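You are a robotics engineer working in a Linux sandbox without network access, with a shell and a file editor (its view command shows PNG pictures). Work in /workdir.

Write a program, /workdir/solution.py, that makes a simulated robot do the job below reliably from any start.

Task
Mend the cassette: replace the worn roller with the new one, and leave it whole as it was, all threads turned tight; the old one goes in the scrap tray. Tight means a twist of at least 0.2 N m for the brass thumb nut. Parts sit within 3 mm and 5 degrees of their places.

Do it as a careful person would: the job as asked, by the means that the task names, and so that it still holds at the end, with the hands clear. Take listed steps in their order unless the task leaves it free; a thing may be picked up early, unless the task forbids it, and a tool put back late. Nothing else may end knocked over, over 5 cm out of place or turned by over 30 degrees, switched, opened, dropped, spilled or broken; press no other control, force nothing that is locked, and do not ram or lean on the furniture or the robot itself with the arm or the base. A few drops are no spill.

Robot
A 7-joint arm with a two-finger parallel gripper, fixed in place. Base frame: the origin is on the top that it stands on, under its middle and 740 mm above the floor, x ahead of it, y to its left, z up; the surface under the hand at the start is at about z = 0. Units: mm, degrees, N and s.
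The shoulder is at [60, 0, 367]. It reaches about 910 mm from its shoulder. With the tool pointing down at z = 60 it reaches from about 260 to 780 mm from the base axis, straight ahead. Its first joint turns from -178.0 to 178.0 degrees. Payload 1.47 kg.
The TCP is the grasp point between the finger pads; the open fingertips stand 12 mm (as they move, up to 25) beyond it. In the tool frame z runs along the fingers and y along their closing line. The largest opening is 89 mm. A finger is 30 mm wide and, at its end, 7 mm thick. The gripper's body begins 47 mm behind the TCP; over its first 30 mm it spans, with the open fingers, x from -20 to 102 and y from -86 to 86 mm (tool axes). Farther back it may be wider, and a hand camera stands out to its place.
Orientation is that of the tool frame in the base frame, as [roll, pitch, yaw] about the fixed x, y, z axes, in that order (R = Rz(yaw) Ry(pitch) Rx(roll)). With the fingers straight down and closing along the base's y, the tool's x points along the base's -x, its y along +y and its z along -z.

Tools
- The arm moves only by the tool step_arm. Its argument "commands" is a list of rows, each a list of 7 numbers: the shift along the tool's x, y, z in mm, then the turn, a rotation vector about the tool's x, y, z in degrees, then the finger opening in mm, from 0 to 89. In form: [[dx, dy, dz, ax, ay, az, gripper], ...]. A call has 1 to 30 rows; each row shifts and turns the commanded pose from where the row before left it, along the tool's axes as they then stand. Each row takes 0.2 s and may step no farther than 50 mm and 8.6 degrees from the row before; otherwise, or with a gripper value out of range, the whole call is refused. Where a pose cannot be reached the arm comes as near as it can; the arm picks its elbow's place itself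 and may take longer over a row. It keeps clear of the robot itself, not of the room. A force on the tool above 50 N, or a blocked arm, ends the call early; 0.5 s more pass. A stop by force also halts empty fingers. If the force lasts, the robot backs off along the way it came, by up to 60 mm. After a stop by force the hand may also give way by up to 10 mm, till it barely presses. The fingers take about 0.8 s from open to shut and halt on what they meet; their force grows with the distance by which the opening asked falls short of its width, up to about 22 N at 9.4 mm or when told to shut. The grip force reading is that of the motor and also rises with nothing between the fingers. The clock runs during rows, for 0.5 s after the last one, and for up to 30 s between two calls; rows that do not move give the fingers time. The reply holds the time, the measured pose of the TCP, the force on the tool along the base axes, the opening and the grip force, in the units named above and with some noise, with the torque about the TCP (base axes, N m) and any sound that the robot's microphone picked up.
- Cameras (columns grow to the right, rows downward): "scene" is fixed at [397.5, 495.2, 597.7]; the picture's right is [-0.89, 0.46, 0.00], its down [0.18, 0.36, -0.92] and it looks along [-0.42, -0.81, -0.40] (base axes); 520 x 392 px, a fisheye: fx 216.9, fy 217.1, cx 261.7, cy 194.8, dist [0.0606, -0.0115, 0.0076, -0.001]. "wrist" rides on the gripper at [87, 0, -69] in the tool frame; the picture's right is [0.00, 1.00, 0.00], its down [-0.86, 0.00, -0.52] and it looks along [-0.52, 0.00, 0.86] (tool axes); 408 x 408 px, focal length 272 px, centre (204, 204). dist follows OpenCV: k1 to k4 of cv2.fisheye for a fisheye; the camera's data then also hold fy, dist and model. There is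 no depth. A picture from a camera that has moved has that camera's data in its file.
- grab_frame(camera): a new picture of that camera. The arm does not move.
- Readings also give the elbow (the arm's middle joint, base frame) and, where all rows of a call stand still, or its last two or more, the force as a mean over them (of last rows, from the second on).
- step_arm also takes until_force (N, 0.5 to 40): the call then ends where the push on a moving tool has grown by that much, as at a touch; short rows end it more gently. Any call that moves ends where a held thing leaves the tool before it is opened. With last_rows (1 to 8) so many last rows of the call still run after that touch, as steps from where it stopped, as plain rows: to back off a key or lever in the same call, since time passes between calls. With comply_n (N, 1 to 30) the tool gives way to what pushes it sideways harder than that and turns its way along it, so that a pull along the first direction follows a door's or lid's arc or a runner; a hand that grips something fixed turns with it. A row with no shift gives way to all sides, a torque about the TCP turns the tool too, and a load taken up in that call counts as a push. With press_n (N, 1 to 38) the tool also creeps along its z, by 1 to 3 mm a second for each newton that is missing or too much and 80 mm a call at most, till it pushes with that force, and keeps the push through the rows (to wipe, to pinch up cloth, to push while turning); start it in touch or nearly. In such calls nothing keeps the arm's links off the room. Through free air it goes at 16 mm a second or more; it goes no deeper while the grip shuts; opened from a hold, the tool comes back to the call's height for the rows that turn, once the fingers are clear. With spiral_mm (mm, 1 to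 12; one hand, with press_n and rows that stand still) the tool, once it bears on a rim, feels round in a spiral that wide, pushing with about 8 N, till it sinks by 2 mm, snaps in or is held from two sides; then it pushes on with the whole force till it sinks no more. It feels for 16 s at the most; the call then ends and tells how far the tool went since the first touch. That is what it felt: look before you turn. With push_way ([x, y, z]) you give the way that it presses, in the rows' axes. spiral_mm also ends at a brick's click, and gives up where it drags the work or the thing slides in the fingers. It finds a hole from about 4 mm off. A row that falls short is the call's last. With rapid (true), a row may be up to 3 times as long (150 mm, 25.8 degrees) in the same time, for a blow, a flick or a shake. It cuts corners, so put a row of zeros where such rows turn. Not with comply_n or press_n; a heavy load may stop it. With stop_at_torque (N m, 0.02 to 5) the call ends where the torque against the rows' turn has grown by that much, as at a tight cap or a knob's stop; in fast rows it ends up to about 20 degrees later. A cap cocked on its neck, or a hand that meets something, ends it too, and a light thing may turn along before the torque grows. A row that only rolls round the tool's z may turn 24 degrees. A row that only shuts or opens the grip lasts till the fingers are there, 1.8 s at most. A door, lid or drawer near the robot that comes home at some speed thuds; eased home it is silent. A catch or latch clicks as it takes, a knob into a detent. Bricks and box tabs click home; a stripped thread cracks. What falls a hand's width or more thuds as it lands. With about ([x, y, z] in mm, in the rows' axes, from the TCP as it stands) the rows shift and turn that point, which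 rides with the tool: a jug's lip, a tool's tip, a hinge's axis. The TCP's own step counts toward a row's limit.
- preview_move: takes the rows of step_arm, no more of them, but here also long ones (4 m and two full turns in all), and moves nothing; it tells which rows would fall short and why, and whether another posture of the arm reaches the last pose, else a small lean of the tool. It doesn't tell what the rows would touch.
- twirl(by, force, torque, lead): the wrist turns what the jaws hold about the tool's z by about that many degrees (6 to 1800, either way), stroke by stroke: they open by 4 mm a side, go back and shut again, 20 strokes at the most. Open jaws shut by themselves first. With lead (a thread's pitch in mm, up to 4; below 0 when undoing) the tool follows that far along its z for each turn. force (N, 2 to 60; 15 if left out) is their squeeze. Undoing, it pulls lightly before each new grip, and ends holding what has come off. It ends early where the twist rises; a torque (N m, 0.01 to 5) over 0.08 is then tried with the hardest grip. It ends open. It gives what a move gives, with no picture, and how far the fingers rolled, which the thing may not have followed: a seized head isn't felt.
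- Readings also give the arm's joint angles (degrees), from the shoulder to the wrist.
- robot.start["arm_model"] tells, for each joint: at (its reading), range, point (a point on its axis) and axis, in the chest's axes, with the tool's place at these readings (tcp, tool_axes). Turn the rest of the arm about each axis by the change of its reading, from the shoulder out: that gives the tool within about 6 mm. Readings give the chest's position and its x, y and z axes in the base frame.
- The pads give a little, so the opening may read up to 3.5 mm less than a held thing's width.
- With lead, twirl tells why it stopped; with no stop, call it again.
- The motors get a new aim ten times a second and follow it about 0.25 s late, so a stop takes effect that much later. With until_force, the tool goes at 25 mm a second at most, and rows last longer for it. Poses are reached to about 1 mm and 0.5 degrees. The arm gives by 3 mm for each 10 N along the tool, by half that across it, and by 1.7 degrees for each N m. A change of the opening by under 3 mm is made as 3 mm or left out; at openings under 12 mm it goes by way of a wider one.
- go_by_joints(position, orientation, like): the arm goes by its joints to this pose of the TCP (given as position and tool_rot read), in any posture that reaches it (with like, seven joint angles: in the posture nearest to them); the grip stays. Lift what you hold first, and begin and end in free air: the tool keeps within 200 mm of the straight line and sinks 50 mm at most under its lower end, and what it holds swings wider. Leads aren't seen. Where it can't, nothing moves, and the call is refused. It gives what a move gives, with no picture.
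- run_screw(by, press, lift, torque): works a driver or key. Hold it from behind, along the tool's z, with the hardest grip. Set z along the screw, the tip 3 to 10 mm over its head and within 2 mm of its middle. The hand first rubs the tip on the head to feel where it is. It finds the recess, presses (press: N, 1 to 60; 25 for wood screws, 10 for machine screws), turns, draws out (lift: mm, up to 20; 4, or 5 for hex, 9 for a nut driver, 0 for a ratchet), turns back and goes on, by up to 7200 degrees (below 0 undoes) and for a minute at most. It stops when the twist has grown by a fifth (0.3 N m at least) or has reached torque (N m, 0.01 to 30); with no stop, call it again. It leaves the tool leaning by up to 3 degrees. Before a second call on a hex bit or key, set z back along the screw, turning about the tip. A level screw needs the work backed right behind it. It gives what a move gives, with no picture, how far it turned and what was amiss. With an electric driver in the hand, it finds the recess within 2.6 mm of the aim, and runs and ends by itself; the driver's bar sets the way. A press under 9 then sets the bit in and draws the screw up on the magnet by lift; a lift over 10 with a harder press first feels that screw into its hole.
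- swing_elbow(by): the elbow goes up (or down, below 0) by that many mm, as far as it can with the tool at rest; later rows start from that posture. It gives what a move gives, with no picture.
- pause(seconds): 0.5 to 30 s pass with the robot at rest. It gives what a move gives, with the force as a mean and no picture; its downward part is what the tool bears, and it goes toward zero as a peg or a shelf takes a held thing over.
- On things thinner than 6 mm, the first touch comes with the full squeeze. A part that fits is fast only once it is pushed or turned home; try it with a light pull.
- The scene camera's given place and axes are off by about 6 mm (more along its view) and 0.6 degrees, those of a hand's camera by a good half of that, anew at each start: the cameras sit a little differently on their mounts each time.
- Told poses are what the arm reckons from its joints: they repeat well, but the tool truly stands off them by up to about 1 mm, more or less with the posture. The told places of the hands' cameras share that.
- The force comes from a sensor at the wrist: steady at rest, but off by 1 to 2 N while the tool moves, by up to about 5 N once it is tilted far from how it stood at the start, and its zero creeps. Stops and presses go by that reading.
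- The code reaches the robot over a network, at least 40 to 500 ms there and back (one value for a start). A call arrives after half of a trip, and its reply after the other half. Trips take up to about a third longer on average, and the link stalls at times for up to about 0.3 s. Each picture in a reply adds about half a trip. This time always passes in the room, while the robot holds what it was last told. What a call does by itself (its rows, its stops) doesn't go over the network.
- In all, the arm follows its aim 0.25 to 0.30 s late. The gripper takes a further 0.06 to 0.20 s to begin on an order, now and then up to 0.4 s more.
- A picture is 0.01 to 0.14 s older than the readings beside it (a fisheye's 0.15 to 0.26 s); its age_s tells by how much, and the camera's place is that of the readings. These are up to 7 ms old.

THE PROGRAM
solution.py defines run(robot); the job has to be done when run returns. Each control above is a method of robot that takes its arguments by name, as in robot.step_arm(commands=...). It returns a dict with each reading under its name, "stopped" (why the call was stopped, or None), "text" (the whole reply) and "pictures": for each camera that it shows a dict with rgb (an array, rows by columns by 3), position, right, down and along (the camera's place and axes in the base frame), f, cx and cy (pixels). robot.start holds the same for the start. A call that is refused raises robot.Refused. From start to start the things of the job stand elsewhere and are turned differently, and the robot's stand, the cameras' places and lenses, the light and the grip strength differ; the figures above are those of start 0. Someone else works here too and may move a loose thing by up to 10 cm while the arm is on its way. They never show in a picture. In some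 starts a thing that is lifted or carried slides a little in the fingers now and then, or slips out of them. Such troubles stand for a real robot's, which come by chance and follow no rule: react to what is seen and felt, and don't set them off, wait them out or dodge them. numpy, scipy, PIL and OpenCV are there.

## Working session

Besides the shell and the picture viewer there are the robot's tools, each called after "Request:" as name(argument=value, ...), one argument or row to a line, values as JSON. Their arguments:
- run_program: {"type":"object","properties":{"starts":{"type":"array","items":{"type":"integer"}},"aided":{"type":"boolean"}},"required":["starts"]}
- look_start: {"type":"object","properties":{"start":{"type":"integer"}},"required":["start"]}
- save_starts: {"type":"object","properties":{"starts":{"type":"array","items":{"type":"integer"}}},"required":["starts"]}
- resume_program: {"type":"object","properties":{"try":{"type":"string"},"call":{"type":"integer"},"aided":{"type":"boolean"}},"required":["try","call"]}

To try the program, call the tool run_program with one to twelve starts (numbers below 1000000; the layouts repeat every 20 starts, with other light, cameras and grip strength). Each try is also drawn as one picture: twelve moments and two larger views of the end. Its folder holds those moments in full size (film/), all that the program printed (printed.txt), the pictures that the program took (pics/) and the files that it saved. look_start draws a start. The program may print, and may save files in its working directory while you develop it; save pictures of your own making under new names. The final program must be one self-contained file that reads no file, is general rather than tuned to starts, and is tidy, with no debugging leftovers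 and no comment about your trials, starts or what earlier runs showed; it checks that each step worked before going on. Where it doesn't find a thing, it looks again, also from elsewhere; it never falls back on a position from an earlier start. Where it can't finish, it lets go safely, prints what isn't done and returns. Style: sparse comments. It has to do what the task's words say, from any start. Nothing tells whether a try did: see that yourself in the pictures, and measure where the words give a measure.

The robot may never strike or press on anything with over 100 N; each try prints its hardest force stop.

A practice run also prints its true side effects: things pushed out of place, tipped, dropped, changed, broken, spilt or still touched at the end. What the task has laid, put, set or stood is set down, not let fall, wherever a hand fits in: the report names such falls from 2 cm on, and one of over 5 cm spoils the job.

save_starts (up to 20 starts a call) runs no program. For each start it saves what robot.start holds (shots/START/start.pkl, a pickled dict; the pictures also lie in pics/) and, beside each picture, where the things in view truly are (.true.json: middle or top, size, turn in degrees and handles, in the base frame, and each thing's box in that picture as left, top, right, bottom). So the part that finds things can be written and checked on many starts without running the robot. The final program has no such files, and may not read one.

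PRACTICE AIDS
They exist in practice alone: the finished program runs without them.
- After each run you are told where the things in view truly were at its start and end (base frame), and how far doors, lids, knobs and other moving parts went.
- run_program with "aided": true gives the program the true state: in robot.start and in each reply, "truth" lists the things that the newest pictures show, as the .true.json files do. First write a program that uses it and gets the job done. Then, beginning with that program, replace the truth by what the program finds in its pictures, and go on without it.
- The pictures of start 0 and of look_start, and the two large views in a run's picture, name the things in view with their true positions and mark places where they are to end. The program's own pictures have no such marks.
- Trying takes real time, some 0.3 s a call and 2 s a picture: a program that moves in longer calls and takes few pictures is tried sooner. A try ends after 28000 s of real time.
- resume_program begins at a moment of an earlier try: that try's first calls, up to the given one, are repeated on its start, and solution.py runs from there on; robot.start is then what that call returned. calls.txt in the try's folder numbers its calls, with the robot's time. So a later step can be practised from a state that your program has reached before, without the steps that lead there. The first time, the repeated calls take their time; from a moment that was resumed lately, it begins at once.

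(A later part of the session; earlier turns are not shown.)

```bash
                point = start + part * (end - start) - SHOULDER
                point[:2] *= max(1.0, nearest / np.linalg.norm(point[:2]))
                frame = flat(0, 0, 0, part * turn) @ pose(turn=part * lean) @ self.aim
                frame[:3, 3] = point + SHOULDER
                change = inverse(last) @ frame
                rows.append([*change[:3, 3], *turn_of(change), self.opening])
                last = frame
            if self.run(rows, free=True, **options):
                return True
            if count <= 30:
                return False
        return True

    def go(self, goal):
        for _ in range(2):
            if not self.line(goal, 25.0 if self.load else 45.0):
                return
        if np.linalg.norm(self.pose[:3, 3] - goal[:3, 3]) > 10:
            raise Failed('the arm could not get where it had to: ' + self.reading['stopped'])

    def feel(self, goal, step=1.5, force=3.5):
        """Creeps towards the goal; True if it touched something on the way."""
        return self.line(goal, step, until_force=force)
E
cat > src/d_job.py <<'E'


SURVEY_Z, SEARCH_Z, LOOK_Z, CLEAR_Z = 420.0, 300.0, 160.0, 95.0
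WRIST_STROKE, PITCH, TIGHT = 144.0, 1.0, 0.2
HAND = np.array([(110, -25, 0), (110, 25, 0), (60, -50, 0), (60, 50, 0), (0, -88, 0), (0, 88, 0), (-30, 0, 0)])
NUDGES = [(0, 0), (1.2, 0), (-1.2, 0), (0, 1.2), (0, -1.2)]


def held_pose(x, z, pitch=0.0):
    """A part's pose in the tool frame; the pads leave it these three freedoms."""
    return pose((x, 0, z), (0, pitch, 0)) @ FLIP


def between_pads(frame):
    along = frame[:3, 0] * np.sign(frame[0, 0])
    return frame[0, 3], frame[2, 3], np.degrees(np.arctan2(-along[2], along[0]))


class Job:
    def __init__(self, robot):
        self.robot, self.arm = robot, Arm(robot)
        self.camera = self.cassette = self.ground = self.held = None
        self.parts = []

    @property
    def table(self):
        return self.cassette[2, 3]

    # Looking

    def picture(self):
        return self.robot.grab_frame(camera='wrist')['pictures']['wrist']

    def look(self):
        hidden = None
        if self.arm.load is not None:
            hidden = np.zeros_like(self.camera.fingers)
            hidden[len(hidden) * 2 // 5:] = True
        else:
            self.arm.grip(OPEN)
        return View(self.picture(), self.camera, hidden)

    def pictures_around(self):
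        pictures = []
        for angle in np.array([135, 45, -45, -135]) * (1 if self.arm.wrist_angle > 0 else -1):
            self.arm.roll_to(angle)
            pictures.append(self.picture())
        return pictures

    def look_around(self, point, z):
        self.arm.grip(OPEN)
        heading = azimuth(point) - np.clip(self.arm.wrist_angle, -100, 100)
        self.travel(within_reach(flat(point[0], point[1], z, heading) @ FLIP))
        return [View(picture, self.camera) for picture in self.pictures_around()]

    def survey(self):
        """Finds the cassette, calibrates the camera on it and maps its surroundings."""
        arm = self.arm
        arm.grip(OPEN)
        arm.go(within_reach(at_height(arm.aim, SURVEY_Z)))
        pictures = self.pictures_around()
        self.camera = Camera(pictures)
        wide = [View(picture, self.camera) for picture in pictures]
        score, cassette = find_cassette(wide)
        bearings = sorted(range(-100, 101, 50), key=lambda bearing: abs(bearing - azimuth(arm.aim[:3, 3])))
        while score < 0.6:
            if not bearings:
                raise Failed('the cassette was not found')
            wide += self.look_around(apply(flat(*SHOULDER, bearings.pop(0)), (420, 0, 0)), SURVEY_Z)
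            score, cassette = find_cassette(wide)
        wide += self.look_around(cassette[:3, 3], SURVEY_Z)
        cassette = find_cassette(wide)[1]
        close = []
        for z in (170, 200, 230):
            close += self.look_around(cassette[:3, 3], z)
            for x in (-70, 70):
                self.travel(self.best_tool(cassette @ flat(x, 0, z), (90, -90), held_pose(0, 0)))
                close.append(self.look())
            self.cassette = calibrate(close, self.camera, cassette)
            if self.cassette is not None:
                break
        else:
            raise Failed('the pins and studs of the cassette were not seen')
        self.cassette = calibrate(close, self.camera, raised(self.cassette, self.touch_nut() - self.table))
        self.ground = Ground(wide, self.cassette)
        return wide, close

    def touch_nut(self):
        """The table's height, from a touch on a nut with shut fingers."""
        top = self.best_tool(self.cassette @ flat(0, BAR_Y, NUT_TOP), (0, 180), held_pose(0, SHUT_TIP))
        self.arm.grip(0)
        self.travel(raised(top, 40))
        if not (self.arm.feel(raised(top, 6), 3) or self.arm.feel(raised(top, -20), 1)):
            raise Failed('no nut was felt where it was seen')
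        height = self.arm.pose[2, 3] - SHUT_TIP - NUT_TOP
        self.arm.go(raised(top, 40))
        return height

    def on_cassette(self, frame, margin=0.0):
        return (np.abs(apply(inverse(self.cassette), frame[:3, 3])[:2]) < np.add(CASSETTE_HALF, margin)).all()

    def spot(self, part, views, near, radius):
        others = [other.frame for other in self.parts
                  if other is not part and other.kind.half == part.kind.half and other.frame is not None]

        def allowed(frame):
            return not self.on_cassette(frame) and all(np.hypot(*(frame - other)[:2, 3]) > 12 for other in others)

        return locate(part.kind, views, near, radius, self.table, allowed)

    def search(self, part):
        """Looks for a part from higher up, first where it last was and then all round."""
        last = (self.cassette if part.frame is None else part.frame)[:3, 3]
        posts = [apply(self.cassette, (x, y, 0)) for x in (0, 250, -250) for y in (0, -200, 200)]
        posts = [post for post in posts if 280 < np.hypot(*(post - SHOULDER)[:2]) < 680]
        for post in [last] + sorted(posts, key=lambda post: np.linalg.norm(post - last)):
            frame = self.spot(part, self.look_around(post, self.table + SEARCH_Z), post, 400)
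            if frame is not None:
                return frame
        raise Failed('the %s was not found' % part.name)

    def find(self, part):
        """Ends over the part, having just seen it close by, and gives the tool's pose to grip it."""
        view = None
        for _ in range(6):
            if part.frame is None:
                part.frame = self.search(part)
            tool = self.grip_pose(part, view)
            self.travel(within_reach(at_height(tool, self.table + LOOK_Z)))
            view = self.look()
            expected, frame = part.frame, self.spot(part, [view], part.frame[:3, 3], 150)
            part.frame = self.search(part) if frame is None else frame
            if frame is None:
                view = None
            elif np.hypot(*(frame - expected)[:2, 3]) < 20:
                return self.grip_pose(part, view)
        raise Failed('the %s does not stay in its place' % part.name)

    # Moving

    def crowding(self, tool):
        points = apply(tool, HAND)
        cost = np.maximum(40 - self.ground.at(self.ground.room, points), 0).sum()
        if tool[2, 3] < self.table + 38:
            cost += np.maximum(-self.ground.at(self.ground.from_cassette, points), 0).sum()
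        return cost

    def best_tool(self, frame, turns, held, extra=lambda tool: 0.0):
        """Of the tool poses that put a held part at the frame, turned so, the most convenient."""
        def cost(tool):
            wrist = abs(self.arm.wrist_angle_at(tool))
            turning = abs(wrap(yaw_of(tool) - yaw_of(self.arm.aim)))
            crowding = 0.0 if self.ground is None else self.crowding(tool)
            return 0.03 * (wrist + turning) + 2 * max(wrist - 125, 0) + crowding + extra(tool)

        return min((within_reach(frame @ flat(0, 0, 0, turn) @ inverse(held), frame[:3, 3]) for turn in turns), key=cost)

    def grip_pose(self, part, view):
        def in_the_way(tool):
            if view is None:
                return 0.0
            feet = apply(tool, grid((-15, 0, 15), (-27, -20, 20, 27), (0,)))
            feet[:, 2] = self.table + 4
            pixels = view.project(feet)[None]
            return 15 * (sample(view.mask['thing'], pixels).sum())

        held = held_pose(0, part.kind.hold)
        if part.kind is NUT:
            frame = flat(*part.frame[:3, 3], yaw_of(self.cassette))
            return self.best_tool(frame, range(0, 360, 15), held, in_the_way)
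        return self.best_tool(part.frame, (0, 180), held)

    def clear_height(self):
        load = self.arm.load
        return self.table + CLEAR_Z + (27 if load is None else load.kind.hold + load.kind.rest)

    def travel(self, goal):
        """Rises, crosses and sinks to the goal; past big things it goes by the cassette's line."""
        arm = self.arm
        height = max(arm.aim[2, 3], goal[2, 3], 0 if self.cassette is None else self.clear_height())
        if np.hypot(*(goal - arm.aim)[:2, 3]) > 6 or abs(wrap(yaw_of(goal) - yaw_of(arm.aim))) > 5:
            if height > arm.aim[2, 3] + 3:
                arm.go(within_reach(at_height(arm.aim, height)))
            if self.ground is not None and height < SEARCH_Z - 20:
                room = self.ground.at(self.ground.room, np.linspace(arm.aim[:3, 3], goal[:3, 3], 20))
                if room.min() < min(room[0], room[-1], 130) - 10:
                    for end in (arm.aim, goal):
                        aside = apply(inverse(self.cassette), end[:3, 3])[1]
                        if abs(aside) > 60:
                            arm.go(within_reach(at_height(pose(-aside * self.cassette[:3, 1]) @ end, height)))
            if height > goal[2, 3] + 3:
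                arm.go(within_reach(at_height(goal, height)))
        arm.go(goal)

    def rise(self):
        self.arm.go(at_height(self.arm.aim, max(self.clear_height(), self.arm.aim[2, 3])))

    # Handling

    def close_on(self, part, tool):
        """Grips the part from above; False if something was in the way or the width is wrong."""
        arm, kind = self.arm, part.kind
        arm.grip(kind.opening)
        self.travel(at_height(tool, max(self.clear_height(), tool[2, 3] + 40)))
        if not (arm.feel(raised(tool, 12), 5, 5) or arm.feel(tool, 2, 5)):
            arm.grip(0)
            if abs(arm.reading['width'] - kind.width) < 2.5:
                self.held = between_pads(inverse(arm.pose) @ part.frame @ flat(0, 0, 0, self.turn_to_tool(part)))
                return True
            arm.grip(kind.opening)
        self.rise()
        return False

    def turn_to_tool(self, part):
        return yaw_of(self.arm.pose) - yaw_of(part.frame) if part.kind is NUT else 0.0

    def pick_up(self, part):
        for _ in range(4):
            if self.close_on(part, self.find(part)):
                self.arm.load = part
                self.rise()
                return
        raise Failed('the %s could not be gripped' % part.name)

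    def measure_held(self, part):
        """Updates the part's place between the pads from a picture; False if it is not clear."""
        kind, tool = part.kind, self.arm.pose
        view = View(self.picture(), self.camera, np.zeros_like(self.camera.fingers))
        outlines = kind.outlines + list(kind.marks)
        x, z, pitch = self.held

        def fit(start, leeway):
            frame, met = fit_outlines([view], outlines, tool @ held_pose(*start), leeway, (9, 6, 4, 2.5, 2))
            return between_pads(inverse(tool) @ frame), met[:2]

        def good(result):
            return result[1][0] > 0.3 and result[1][1] > 0.65

        best = fit(self.held, (3, 1, 3, 0, 3, 1))
        if not good(best):
            starts = [(x + dx, z + dz, pitch + dp) for dx in (0, -5, 5) for dz in (0, 5, 10) for dp in (0, -10, 10)]
            best = max((fit(start, (4, 1, 4, 0, 8, 1)) for start in starts), key=lambda result: result[1].sum())
        if not good(best):
            return False
        if kind is NUT and abs(best[0][1] - z) < 1.5 and abs(best[0][2] - pitch) < 4:
            best = fit(self.held, (3, 1, 0, 0, 0, 0))
        self.held = best[0]
        return True

    def let_go(self, part):
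        self.arm.load = None
        self.arm.grip(part.kind.opening)

    def set_down(self, part, frame, turns=(0, 180)):
        """Lowers the part until it rests at the frame and lets go; False if the place is not free."""
        arm = self.arm
        tool = self.best_tool(frame, turns, held_pose(*self.held))
        self.travel(at_height(tool, self.clear_height()))
        touched = arm.feel(raised(tool, 15), 5) or arm.feel(raised(tool, -8))
        rests = arm.pose @ held_pose(*self.held)
        done = touched and rests[2, 3] - frame[2, 3] < 6
        if done:
            part.frame = flat(*rests[:2, 3], frame[2, 3], yaw_of(rests))
            self.let_go(part)
        self.rise()
        return done

    def park(self, part, frame=None):
        for _ in range(3):
            if frame is None:
                frame = self.ground.reserve(part.kind, self.arm.aim[:3, 3])
            self.measure_held(part)
            if self.set_down(part, frame):
                return
            frame = None
        raise Failed('the %s could not be put down' % part.name)

    def insert(self, part, turns):
        """Lowers the held part into its seat, feeling round if it is blocked; True once it is in."""
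        arm, kind = self.arm, part.kind
        tool = self.best_tool(part.seat, turns, held_pose(*self.held))
        self.travel(at_height(tool, self.clear_height()))
        if not self.measure_held(part):
            return False
        x, z, pitch = self.held
        if kind is NUT and (abs(pitch) > 6 or z > kind.hold + 6):
            return False
        facing = flat(*part.seat[:3, 3], yaw_of(part.seat) + wrap(yaw_of(tool) - yaw_of(part.seat) + 90, 360) // 180 * 180)
        if kind is NUT:
            facing = flat(*part.seat[:3, 3], yaw_of(tool))
        tool = facing @ inverse(held_pose(*self.held))
        seated = 6.0 if kind is NUT else 0.0
        for dx, dy in NUDGES:
            trial = tool @ pose((dx, dy, 0))
            arm.go(raised(trial, seated + kind.engage + 4))
            arm.feel(raised(trial, seated - 3), 1.2, 4)
            gap = (arm.pose @ held_pose(*self.held))[2, 3] - part.seat[2, 3] - seated
            if gap < 2.5:
                part.frame = part.seat
                return True
            arm.go(at_height(arm.aim, trial[2, 3] + seated + kind.engage + 4))
        self.rise()
        return False

    def with_retries(self, part, take, put):
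        """Takes the part and puts it; a part that slips out is sought and picked up again."""
        for _ in range(6):
            try:
                take(part)
                if put(part) is not False:
                    return
                self.park(part)
            except Dropped:
                lost = self.arm.pose @ held_pose(*self.held)
                part.frame = flat(*lost[:2, 3], self.table + part.kind.rest, yaw_of(lost))
                self.arm.grip(part.kind.opening)
                self.rise()
            take = self.pick_up
        raise Failed('the %s could not be brought to its place' % part.name)

    def lift_out(self, part):
        for _ in range(3):
            if self.close_on(part, self.best_tool(part.seat, (0, 180), held_pose(0, part.kind.hold))):
                self.arm.load = part
                if not self.arm.feel(raised(self.arm.aim, part.kind.engage + 4), 3, 12):
                    return self.rise()
                self.arm.feel(at_height(self.arm.aim, part.seat[2, 3] + part.kind.hold))
                self.let_go(part)
                self.rise()
        raise Failed('the %s does not come out' % part.name)

    # Threads

    def centre_on(self, nut, height):
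        tool = flat(*nut.seat[:2, 3], nut.seat[2, 3] + height + NUT.hold, yaw_of(self.arm.aim)) @ FLIP
        return self.arm.feel(tool, 2, 6)

    def unscrew(self, nut):
        arm = self.arm
        arm.grip(NUT.opening)
        self.travel(raised(self.best_tool(nut.seat, range(0, 360, 30), held_pose(0, NUT.hold)), 40))
        height = 0.0
        if self.centre_on(nut, height):
            raise Failed('something is in the way of the %s' % nut.name)
        arm.run(arm.shift_rows(0, 3))
        unloaded = arm.force[2]
        for stroke in range(16):
            rows = arm.roll_rows(WRIST_STROKE - arm.wrist_angle) + arm.grip_rows(0) + arm.roll_rows(-2 * WRIST_STROKE)
            arm.run(rows + arm.shift_rows(-3.2) + arm.shift_rows(0, 2))
            if abs(arm.reading['width'] - NUT.width) > 3:
                raise Failed('the %s is not between the fingers' % nut.name)
            height = min(height + PITCH * 2 * WRIST_STROKE / 360, 6.4)
            if arm.force[2] - unloaded > -3.5:
                self.held, arm.load = (0.0, NUT.hold, 0.0), nut
                if not arm.feel(raised(arm.aim, 10), 1.5, 8):
                    return self.rise()
                arm.load = None
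            arm.run(arm.shift_rows(arm.aim[2, 3] - nut.seat[2, 3] - NUT.hold - height) + arm.grip_rows(NUT.opening))
            self.centre_on(nut, height)
        raise Failed('the %s does not come off' % nut.name)

    def screw_on(self, nut):
        """Starts the held nut on its stud, runs it down and tightens it; False if it won't start."""
        arm = self.arm
        if not self.insert(nut, range(0, 360, 30)):
            return False
        self.let_go(nut)
        height = 6.0
        for stroke in range(16):
            self.centre_on(nut, height)
            arm.roll_to(-WRIST_STROKE)
            rows = arm.grip_rows(0) + arm.shift_rows(1.0) + arm.roll_rows(2 * WRIST_STROKE, 12)
            stopped = arm.run(rows, stop_at_torque=0.1)
            if abs(arm.reading['width'] - NUT.width) > 3:
                raise Failed('the %s is not between the fingers' % nut.name)
            arm.grip(NUT.opening)
            height = max(height - PITCH * 2 * WRIST_STROKE / 360, 0.0)
            if stopped and self.tighten(nut, height):
                return self.rise()
        raise Failed('the %s does not get tight' % nut.name)

    def tighten(self, nut, height):
        """Turns in small steps while reading the twist. The pads creep over the nut's flats,
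        so the twist comes in waves and its peak counts."""
        arm = self.arm
        self.centre_on(nut, height)
        arm.roll_to(np.clip(arm.wrist_angle, -100, 60))
        unloaded, peak = arm.reading['moment'][2], 0.0
        arm.grip(0)
        for _ in range(36):
            arm.run(arm.roll_rows(2))
            peak = max(peak, arm.reading['moment'][2] - unloaded)
            if peak > TIGHT + 0.08:
                break
        arm.grip(NUT.opening)
        return peak > TIGHT + 0.02

    # The job

    def scrap(self, roller, tray):
        for _ in range(3):
            self.travel(at_height(self.best_tool(tray.frame, range(0, 360, 90), held_pose(0, 0)), self.table + 220))
            frame = locate(TRAY, [self.look()], tray.frame[:3, 3], 150, self.table)
            if frame is not None:
                tray.frame = frame
            self.measure_held(roller)
            if self.set_down(roller, at_height(tray.frame, self.table + TRAY_FLOOR + ROLLER_RADIUS), range(0, 360, 90)):
                return True
        return False

    def steps(self):
        wide, close = self.survey()
        cassette = self.cassette
        slot = worn_slot(close, cassette)
        if slot is None:
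            raise Failed('no roller looks worn')
        nuts = [Part('thumb nut', NUT, seat=cassette @ flat(0, y, NUT_TOP)) for y in (-BAR_Y, BAR_Y)]
        bars = [Part('keeper bar', BAR, seat=cassette @ flat(0, y, BAR_TOP)) for y in (-BAR_Y, BAR_Y)]
        worn = Part('worn roller', WORN, seat=cassette @ flat(slot, 0, AXLE_Z, 90))
        for part in nuts + bars + [worn]:
            part.frame = part.seat
        new, tray = Part('new roller', ROLLER, seat=worn.seat), Part('scrap tray', TRAY)
        self.parts = nuts + bars + [worn, new, tray]
        for part in (new, tray):
            part.frame = self.spot(part, wide, cassette[:3, 3], 550)
            if part.frame is None:
                part.frame = self.search(part)
        places = {part: self.ground.reserve(part.kind, part.seat[:3, 3]) for part in bars + nuts}
        for part in nuts + bars:
            take = self.unscrew if part.kind is NUT else self.lift_out
            self.with_retries(part, take, lambda held: self.park(held, places[held]))
        self.with_retries(worn, self.lift_out, lambda held: self.scrap(held, tray))
        self.with_retries(new, self.pick_up, self.seat)
        for bar in bars:
            self.with_retries(bar, self.pick_up, self.seat)
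        for nut in nuts:
            self.with_retries(nut, self.pick_up, self.screw_on)
        self.arm.go(at_height(self.arm.aim, self.table + 200))

    def seat(self, part):
        if not self.insert(part, (0, 180)):
            return False
        self.let_go(part)
        self.rise()


def run(robot):
    job = Job(robot)
    try:
        job.steps()
    except (Failed, robot.Refused) as error:
        print('Not done:', error)
    else:
        print('Done.')
E
cat > src/z_dev.py <<'E'


# ---- dev hooks ----
import pickle as _pickle, time as _time, traceback as _tb, sys as _sys
np.set_printoptions(precision=2, suppress=True, linewidth=250)
_LOG = []
def _log(*a):
    with open('log.txt', 'a') as f: print(*a, file=f)
class _Spy:
    def __init__(s, robot):
        s._r = robot; s.start = robot.start; s.Refused = robot.Refused; s.calls = [('start', {}, robot.start)]; s.truth = None
    def __getattr__(s, name):
        def call(**kw):
            fr = _sys._getframe(1); names = []
            while fr and len(names) < 7:
                if fr.f_code.co_name not in ('run', 'line', '_w', '<lambda>', 'steps', 'with_retries', '<module>') and fr.f_globals is globals(): names.append(fr.f_code.co_name)
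                fr = fr.f_back
            r = getattr(s._r, name)(**kw)
            keep = dict(r)
            if 'pictures' in r and r['pictures']:
                keep['pictures'] = {k: {**v, 'rgb': cv2.imencode('.png', v['rgb'])[1]} for k, v in r['pictures'].items()}
            s.calls.append((name, kw, keep))
            n = len(s.calls) - 1; where = '<'.join(names)
            if name == 'grab_frame':
                s.truth = r.get('truth')
                _log(n, 'PIC', where, [(t['name'][:6], t['centre'], t['yaw'], t['tilt']) for t in (s.truth or []) if 'centre' in t and t['name'].startswith(('brass', 'keeper', 'worn', 'roller')) and t['name'] != 'roller stand' and not (t['name'] == 'roller' and t['centre'][2] == 44)] if 'around' not in where else '')
            elif 'position' in r:
                _log(n, 't%.0f' % r['time'], where, len(kw.get('commands', [])), r['position'], r['tool_rot'], 'F', r.get('mean force', r['wrist_force']), 'M', r['moment'][2], 'w', r['width'], r['grip_force'], 'j', [int(j) for j in r['joint angles']], (r['stopped'] or '')[:110], *[l for l in r['text'].split('\n') if 'sound' in l.lower() or 'heard' in l.lower()])
            else:
                _log(n, name, where, r['text'][:400])
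            return r
        return call
def _fmt(x):
    if isinstance(x, np.ndarray) and x.shape == (4, 4): return '<%s y%.1f>' % (x[:3, 3], yaw_of(x))
    if isinstance(x, Part): return x.name
    if isinstance(x, (tuple, list)): return '(' + ','.join(_fmt(y) for y in x[:4]) + ')'
    if isinstance(x, float): return '%.2f' % x
    return type(x).__name__ if isinstance(x, (View, Kind)) or callable(x) else str(x)
def _wrap(cls, name):
    f = getattr(cls, name)
    def _w(self, *a, **k):
        t = _time.process_time()
        try: r = f(self, *a, **k)
        except Exception as e:
            _log('  ##', name, _fmt(a[:1]), 'RAISED', repr(e)); raise
        _log('  ##', name, _fmt(a[:1]), '->', _fmt(r), 'held', _fmt(getattr(self, 'held', None)), 'cpu %.1f' % (_time.process_time() - t))
        return r
    setattr(cls, name, _w)
for _n in 'touch_nut spot search find close_on pick_up measure_held set_down insert lift_out unscrew screw_on tighten scrap survey inspect recover'.split():
    if hasattr(Job, _n): _wrap(Job, _n)
_wrap(Ground, 'reserve')
_run = run
def run(robot):
    spy = _Spy(robot)
    try:
        _run(spy)
    except Exception:
        _log(_tb.format_exc()); print(_tb.format_exc()[-600:])
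    finally:
        _pickle.dump(spy.calls, open('calls.pkl', 'wb'))
E
cat > build.sh <<'E'
#!/bin/bash
cd /workdir
cat src/a_vision.py src/b_parts.py src/c_arm.py src/d_job.py > src/clean.py
if [ "$1" = final ]; then cp src/clean.py solution.py; else cat src/clean.py src/z_dev.py > solution.py; fi
python3 -c "import ast,sys; ast.parse(open('solution.py').read())" && wc -l solution.py
E
chmod +x build.sh; ./build.sh
cat > t_map.py <<'E'
from tl import *
from clean import *
tiles=[]
for s in range(10):
    st,sh=pickle.load(open(f'runs/011_start{s}/shots.pkl','rb'))
    cam=Camera([x[1] for x in sh[:4]])
    vs=[View(x[1],cam) for x in sh]
    T=[t for x in sh for t in x[3] if 'centre' in t]
    c=calibrate(vs[8:],cam,find_cassette(vs[:8])[1])
    t0=time.time()
    off=lambda f: (np.abs(apply(inverse(c),f[:3,3])[:2])>CASSETTE_HALF).any()
    r=locate(ROLLER,vs[:8],c[:3,3],550,0,off); tr=locate(TRAY,vs[:8],c[:3,3],550,0,off)
    tR=[t for t in T if t['name']=='roller' and t['centre'][2]<35][0]; tT=[t for t in T if t['name']=='scrap tray'][0]; tW=[t for t in T if t['name']=='worn roller'][0]
    g=Ground(vs[:8],c); im=np.dstack([g.bare*120,g.bare*120+(g.room<0)*0,(g.room<0)*200]).astype(np.uint8)
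    P=[g.reserve(k,apply(c,(0,y,0))) for k in (BAR,NUT) for y in (-32,32)]
    print(s,'slot',worn_slot(vs[8:],c),apply(inverse(c),tW['centre'])[0].round(),'roller',None if r is None else (r[:2,3]-tR['centre'][:2],round(wrap(yaw_of(r)-tR['yaw']-90,180),1)),'tray',None if tr is None else (tr[:2,3]-tT['centre'][:2],round(wrap(yaw_of(tr)-tT['yaw'],90),1)),'%.1fs'%(time.time()-t0),[apply(inverse(c),p[:3,3])[:2].round() for p in P],'room@roller',g.at(g.room,r[None,:3,3]))
    px=lambda p: tuple(int(x) for x in (apply(inverse(c),p)[:2]+650)/5)
    for p,k in zip(P,(BAR,BAR,NUT,NUT)): cv2.line(im,px(apply(p,(-k.half[0],0,0))),px(apply(p,(k.half[0],0,0))),(0,255,255),3)
    cv2.circle(im,px(SHOULDER),4,(255,255,255),-1); cv2.circle(im,px(SHOULDER),130,(255,255,255),1)
    tiles.append(cv2.resize(im,(330,330)))
cv2.imwrite('tmp/m.png',np.vstack([np.hstack(tiles[:5]),np.hstack(tiles[5:])]))
E
python3 t_map.py
```

```text
1081 solution.py
0 slot -60.0 -60.0 roller (array([1.2 , 2.53]), np.float64(3.2)) tray (array([3.21, 3.87]), np.float64(0.1)) 0.5s [array([  0., 120.]), array([  0., 170.]), array([  0., 225.]), array([ 60., 225.])] room@roller [98.91]
1 slot -60.0 -60.0 roller (array([-0.81, -0.52]), np.float64(-1.2)) tray (array([0.17, 2.52]), np.float64(-0.1)) 0.4s [array([  0., 120.]), array([  0., 170.]), array([  0., 225.]), array([-60., 225.])] room@roller [166.38]
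2 slot -60.0 -61.0 roller (array([1.89, 1.11]), np.float64(0.7)) tray (array([2.52, 2.39]), np.float64(0.1)) 0.6s [array([  0., 120.]), array([  0., 170.]), array([  0., 225.]), array([-60., 225.])] room@roller [34.26]
3 slot -60.0 -59.0 roller (array([-0.51,  0.79]), np.float64(0.3)) tray (array([3.99, 1.56]), np.float64(-0.0)) 0.6s [array([  0., 120.]), array([  0., 170.]), array([  0., 225.]), array([-60., 225.])] room@roller [114.88]
4 slot -60.0 -60.0 roller (array([0.25, 1.35]), np.float64(2.2)) tray (array([-1.95,  3.21]), np.float64(0.3)) 0.5s [array([  0., 120.]), array([  0., 170.]), array([  0., 225.]), array([-60., 225.])] room@roller [99.02]
5 slot -60.0 -60.0 roller (array([-0.94,  0.01]), np.float64(0.1)) tray (array([-2.12,  2.33]), np.float64(0.1)) 0.5s [array([ -0., 120.]), array([ 10., 170.]), array([ -0., 225.]), array([ 60., 225.])] room@roller [108.11]
6 slot 60.0 59.0 roller (array([ 0.65, -1.47]), np.float64(-2.1)) tray (array([1.28, 0.71]), np.float64(-0.4)) 0.5s [array([   0., -120.]), array([   0., -170.]), array([   0., -225.]), array([  60., -225.])] room@roller [123.7]
7 slot -60.0 -60.0 roller (array([ 1.34, -0.87]), np.float64(-0.6)) tray (array([-0.98,  2.82]), np.float64(0.2)) 0.4s [array([ 30., 230.]), array([-75., 120.]), array([  0., 175.]), array([ 60., 175.])] room@roller [278.78]
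8 slot -60.0 -60.0 roller (array([0.79, 2.1 ]), np.float64(2.0)) tray (array([-2.16,  3.5 ]), np.float64(0.3)) 0.5s [array([  0., 120.]), array([ 30., 170.]), array([  0., 225.]), array([ 60., 225.])] room@roller [172.18]
9 slot -60.0 -59.0 roller (array([ 0.17, -2.46]), np.float64(0.8)) tray (array([2.54, 0.05]), np.float64(0.6)) 0.6s [array([  0., 120.]), array([  0., 170.]), array([ -0., 225.]), array([-60., 225.])] room@roller [144.22]
```

View /workdir/tmp/m.png

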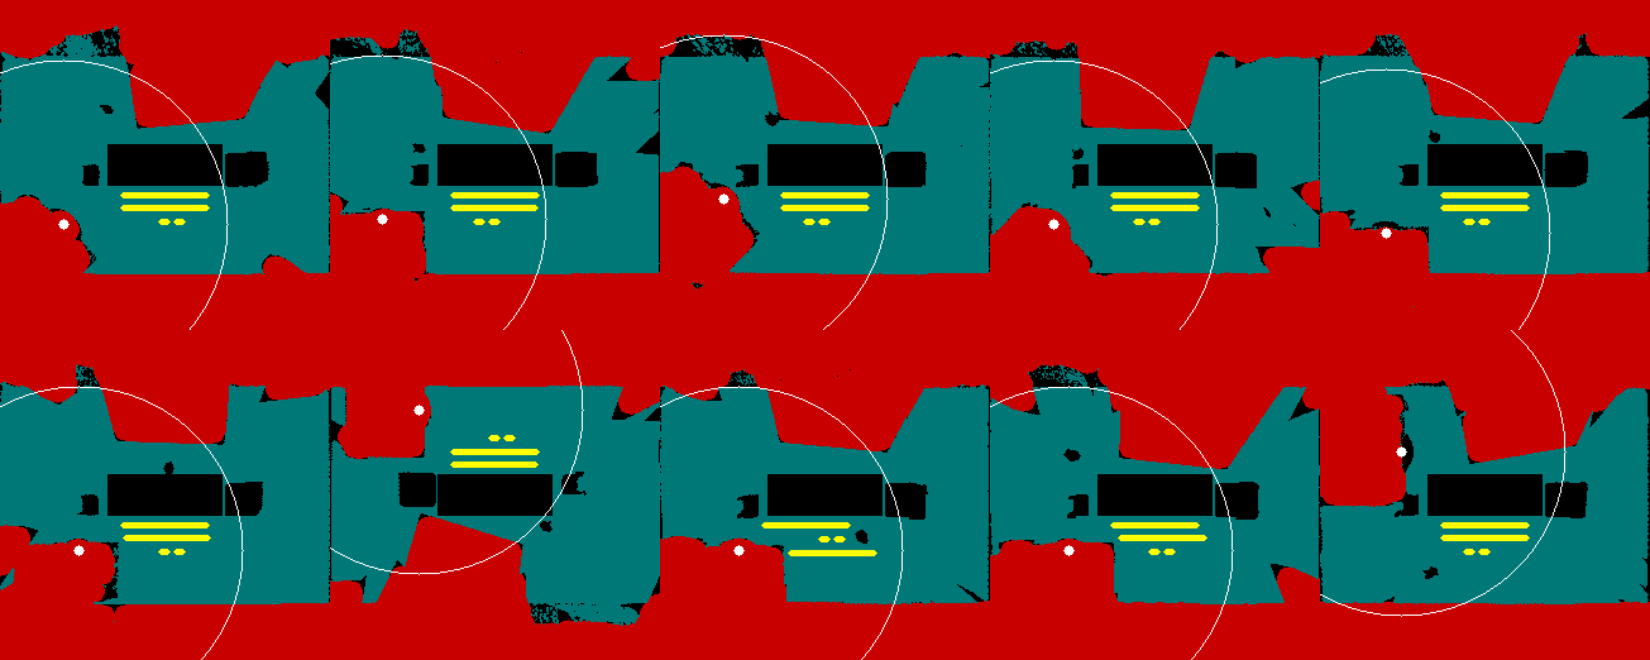

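Request:
run_program(
  starts=[12,19],
  aided=true,
)

```text
start 12: the program ran to its end; ended at 345 s after 151 calls; force stops 0; side effects: none; picture: runs/013_start12/film.png
truly, at the start (base frame, mm): roller middle [330.0, 330.0, 44.0], turned -90.0 degrees; roller middle [330.0, 250.0, 44.0], turned -90.0 degrees; roller middle [280.0, -207.0, 27.0], turned 51.0 degrees; roller middle [330.0, 50.0, 44.0], turned -90.0 degrees; keeper bar middle [298.0, 190.0, 54.0], turned -90.0 degrees; keeper bar middle [362.0, 190.0, 54.0], turned -90.0 degrees; brass thumb nut middle [298.0, 190.0, 64.0], turned -90.0 degrees; brass thumb nut middle [362.0, 190.0, 64.0], turned -90.0 degrees; worn roller middle [330.0, 130.0, 44.0], turned -90.0 degrees; scrap tray top [310.0, 490.0, 4.0], turned -90.0 degrees; scrap tray middle [310.0, 490.0, 20.0], turned -90.0 degrees; leaflet middle [581.0, 186.0, 133.0], turned -79.0 degrees
truly, at the end (base frame, mm): roller middle [330.0, 330.0, 44.0], turned -90.0 degrees; roller middle [330.0, 250.0, 44.0], turned -90.0 degrees; roller middle [280.0, -207.0, 27.0], turned 51.0 degrees; roller middle [330.0, 50.0, 44.0], turned -90.0 degrees; keeper bar middle [154.0, 310.0, 4.0], turned -90.0 degrees; keeper bar middle [206.0, 274.0, 4.0], turned -90.0 degrees; worn roller middle [310.0, 492.0, 31.0], turned -90.0 degrees; scrap tray top [310.0, 490.0, 4.0], turned -90.0 degrees; scrap tray middle [310.0, 490.0, 20.0], turned -90.0 degrees; leaflet middle [581.0, 186.0, 133.0], turned -79.0 degrees
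Not done: row 10 steps farther than a row can; nothing moved

start 19: the program ran to its end; ended at 459 s after 248 calls; force stops 0; side effects: none; picture: runs/013_start19/film.png
truly, at the start (base frame, mm): roller middle [230.0, -270.0, 44.0], turned -90.0 degrees; roller middle [230.0, -350.0, 44.0], turned -90.0 degrees; roller middle [11.0, -494.0, 27.0], turned -145.0 degrees; roller middle [230.0, -550.0, 44.0], turned -90.0 degrees; keeper bar middle [198.0, -410.0, 54.0], turned -90.0 degrees; keeper bar middle [262.0, -410.0, 54.0], turned -90.0 degrees; brass thumb nut middle [198.0, -410.0, 64.0], turned -90.0 degrees; brass thumb nut middle [262.0, -410.0, 64.0], turned -90.0 degrees; worn roller middle [230.0, -470.0, 44.0], turned -90.0 degrees; scrap tray top [210.0, -110.0, 4.0], turned -90.0 degrees; leaflet middle [499.0, -323.0, 133.0], turned -84.0 degrees; scrap tray middle [210.0, -110.0, 20.0], turned -90.0 degrees
truly, at the end (base frame, mm): roller middle [11.0, -494.0, 27.0], turned -145.0 degrees; roller middle [230.0, -550.0, 44.0], turned -90.0 degrees; keeper bar middle [60.0, -410.0, 4.0], turned -90.0 degrees; keeper bar middle [109.0, -411.0, 4.0], turned -90.0 degrees; roller stand middle [190.0, -700.0, 20.0], turned -90.0 degrees
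Not done: the worn roller was not found
```

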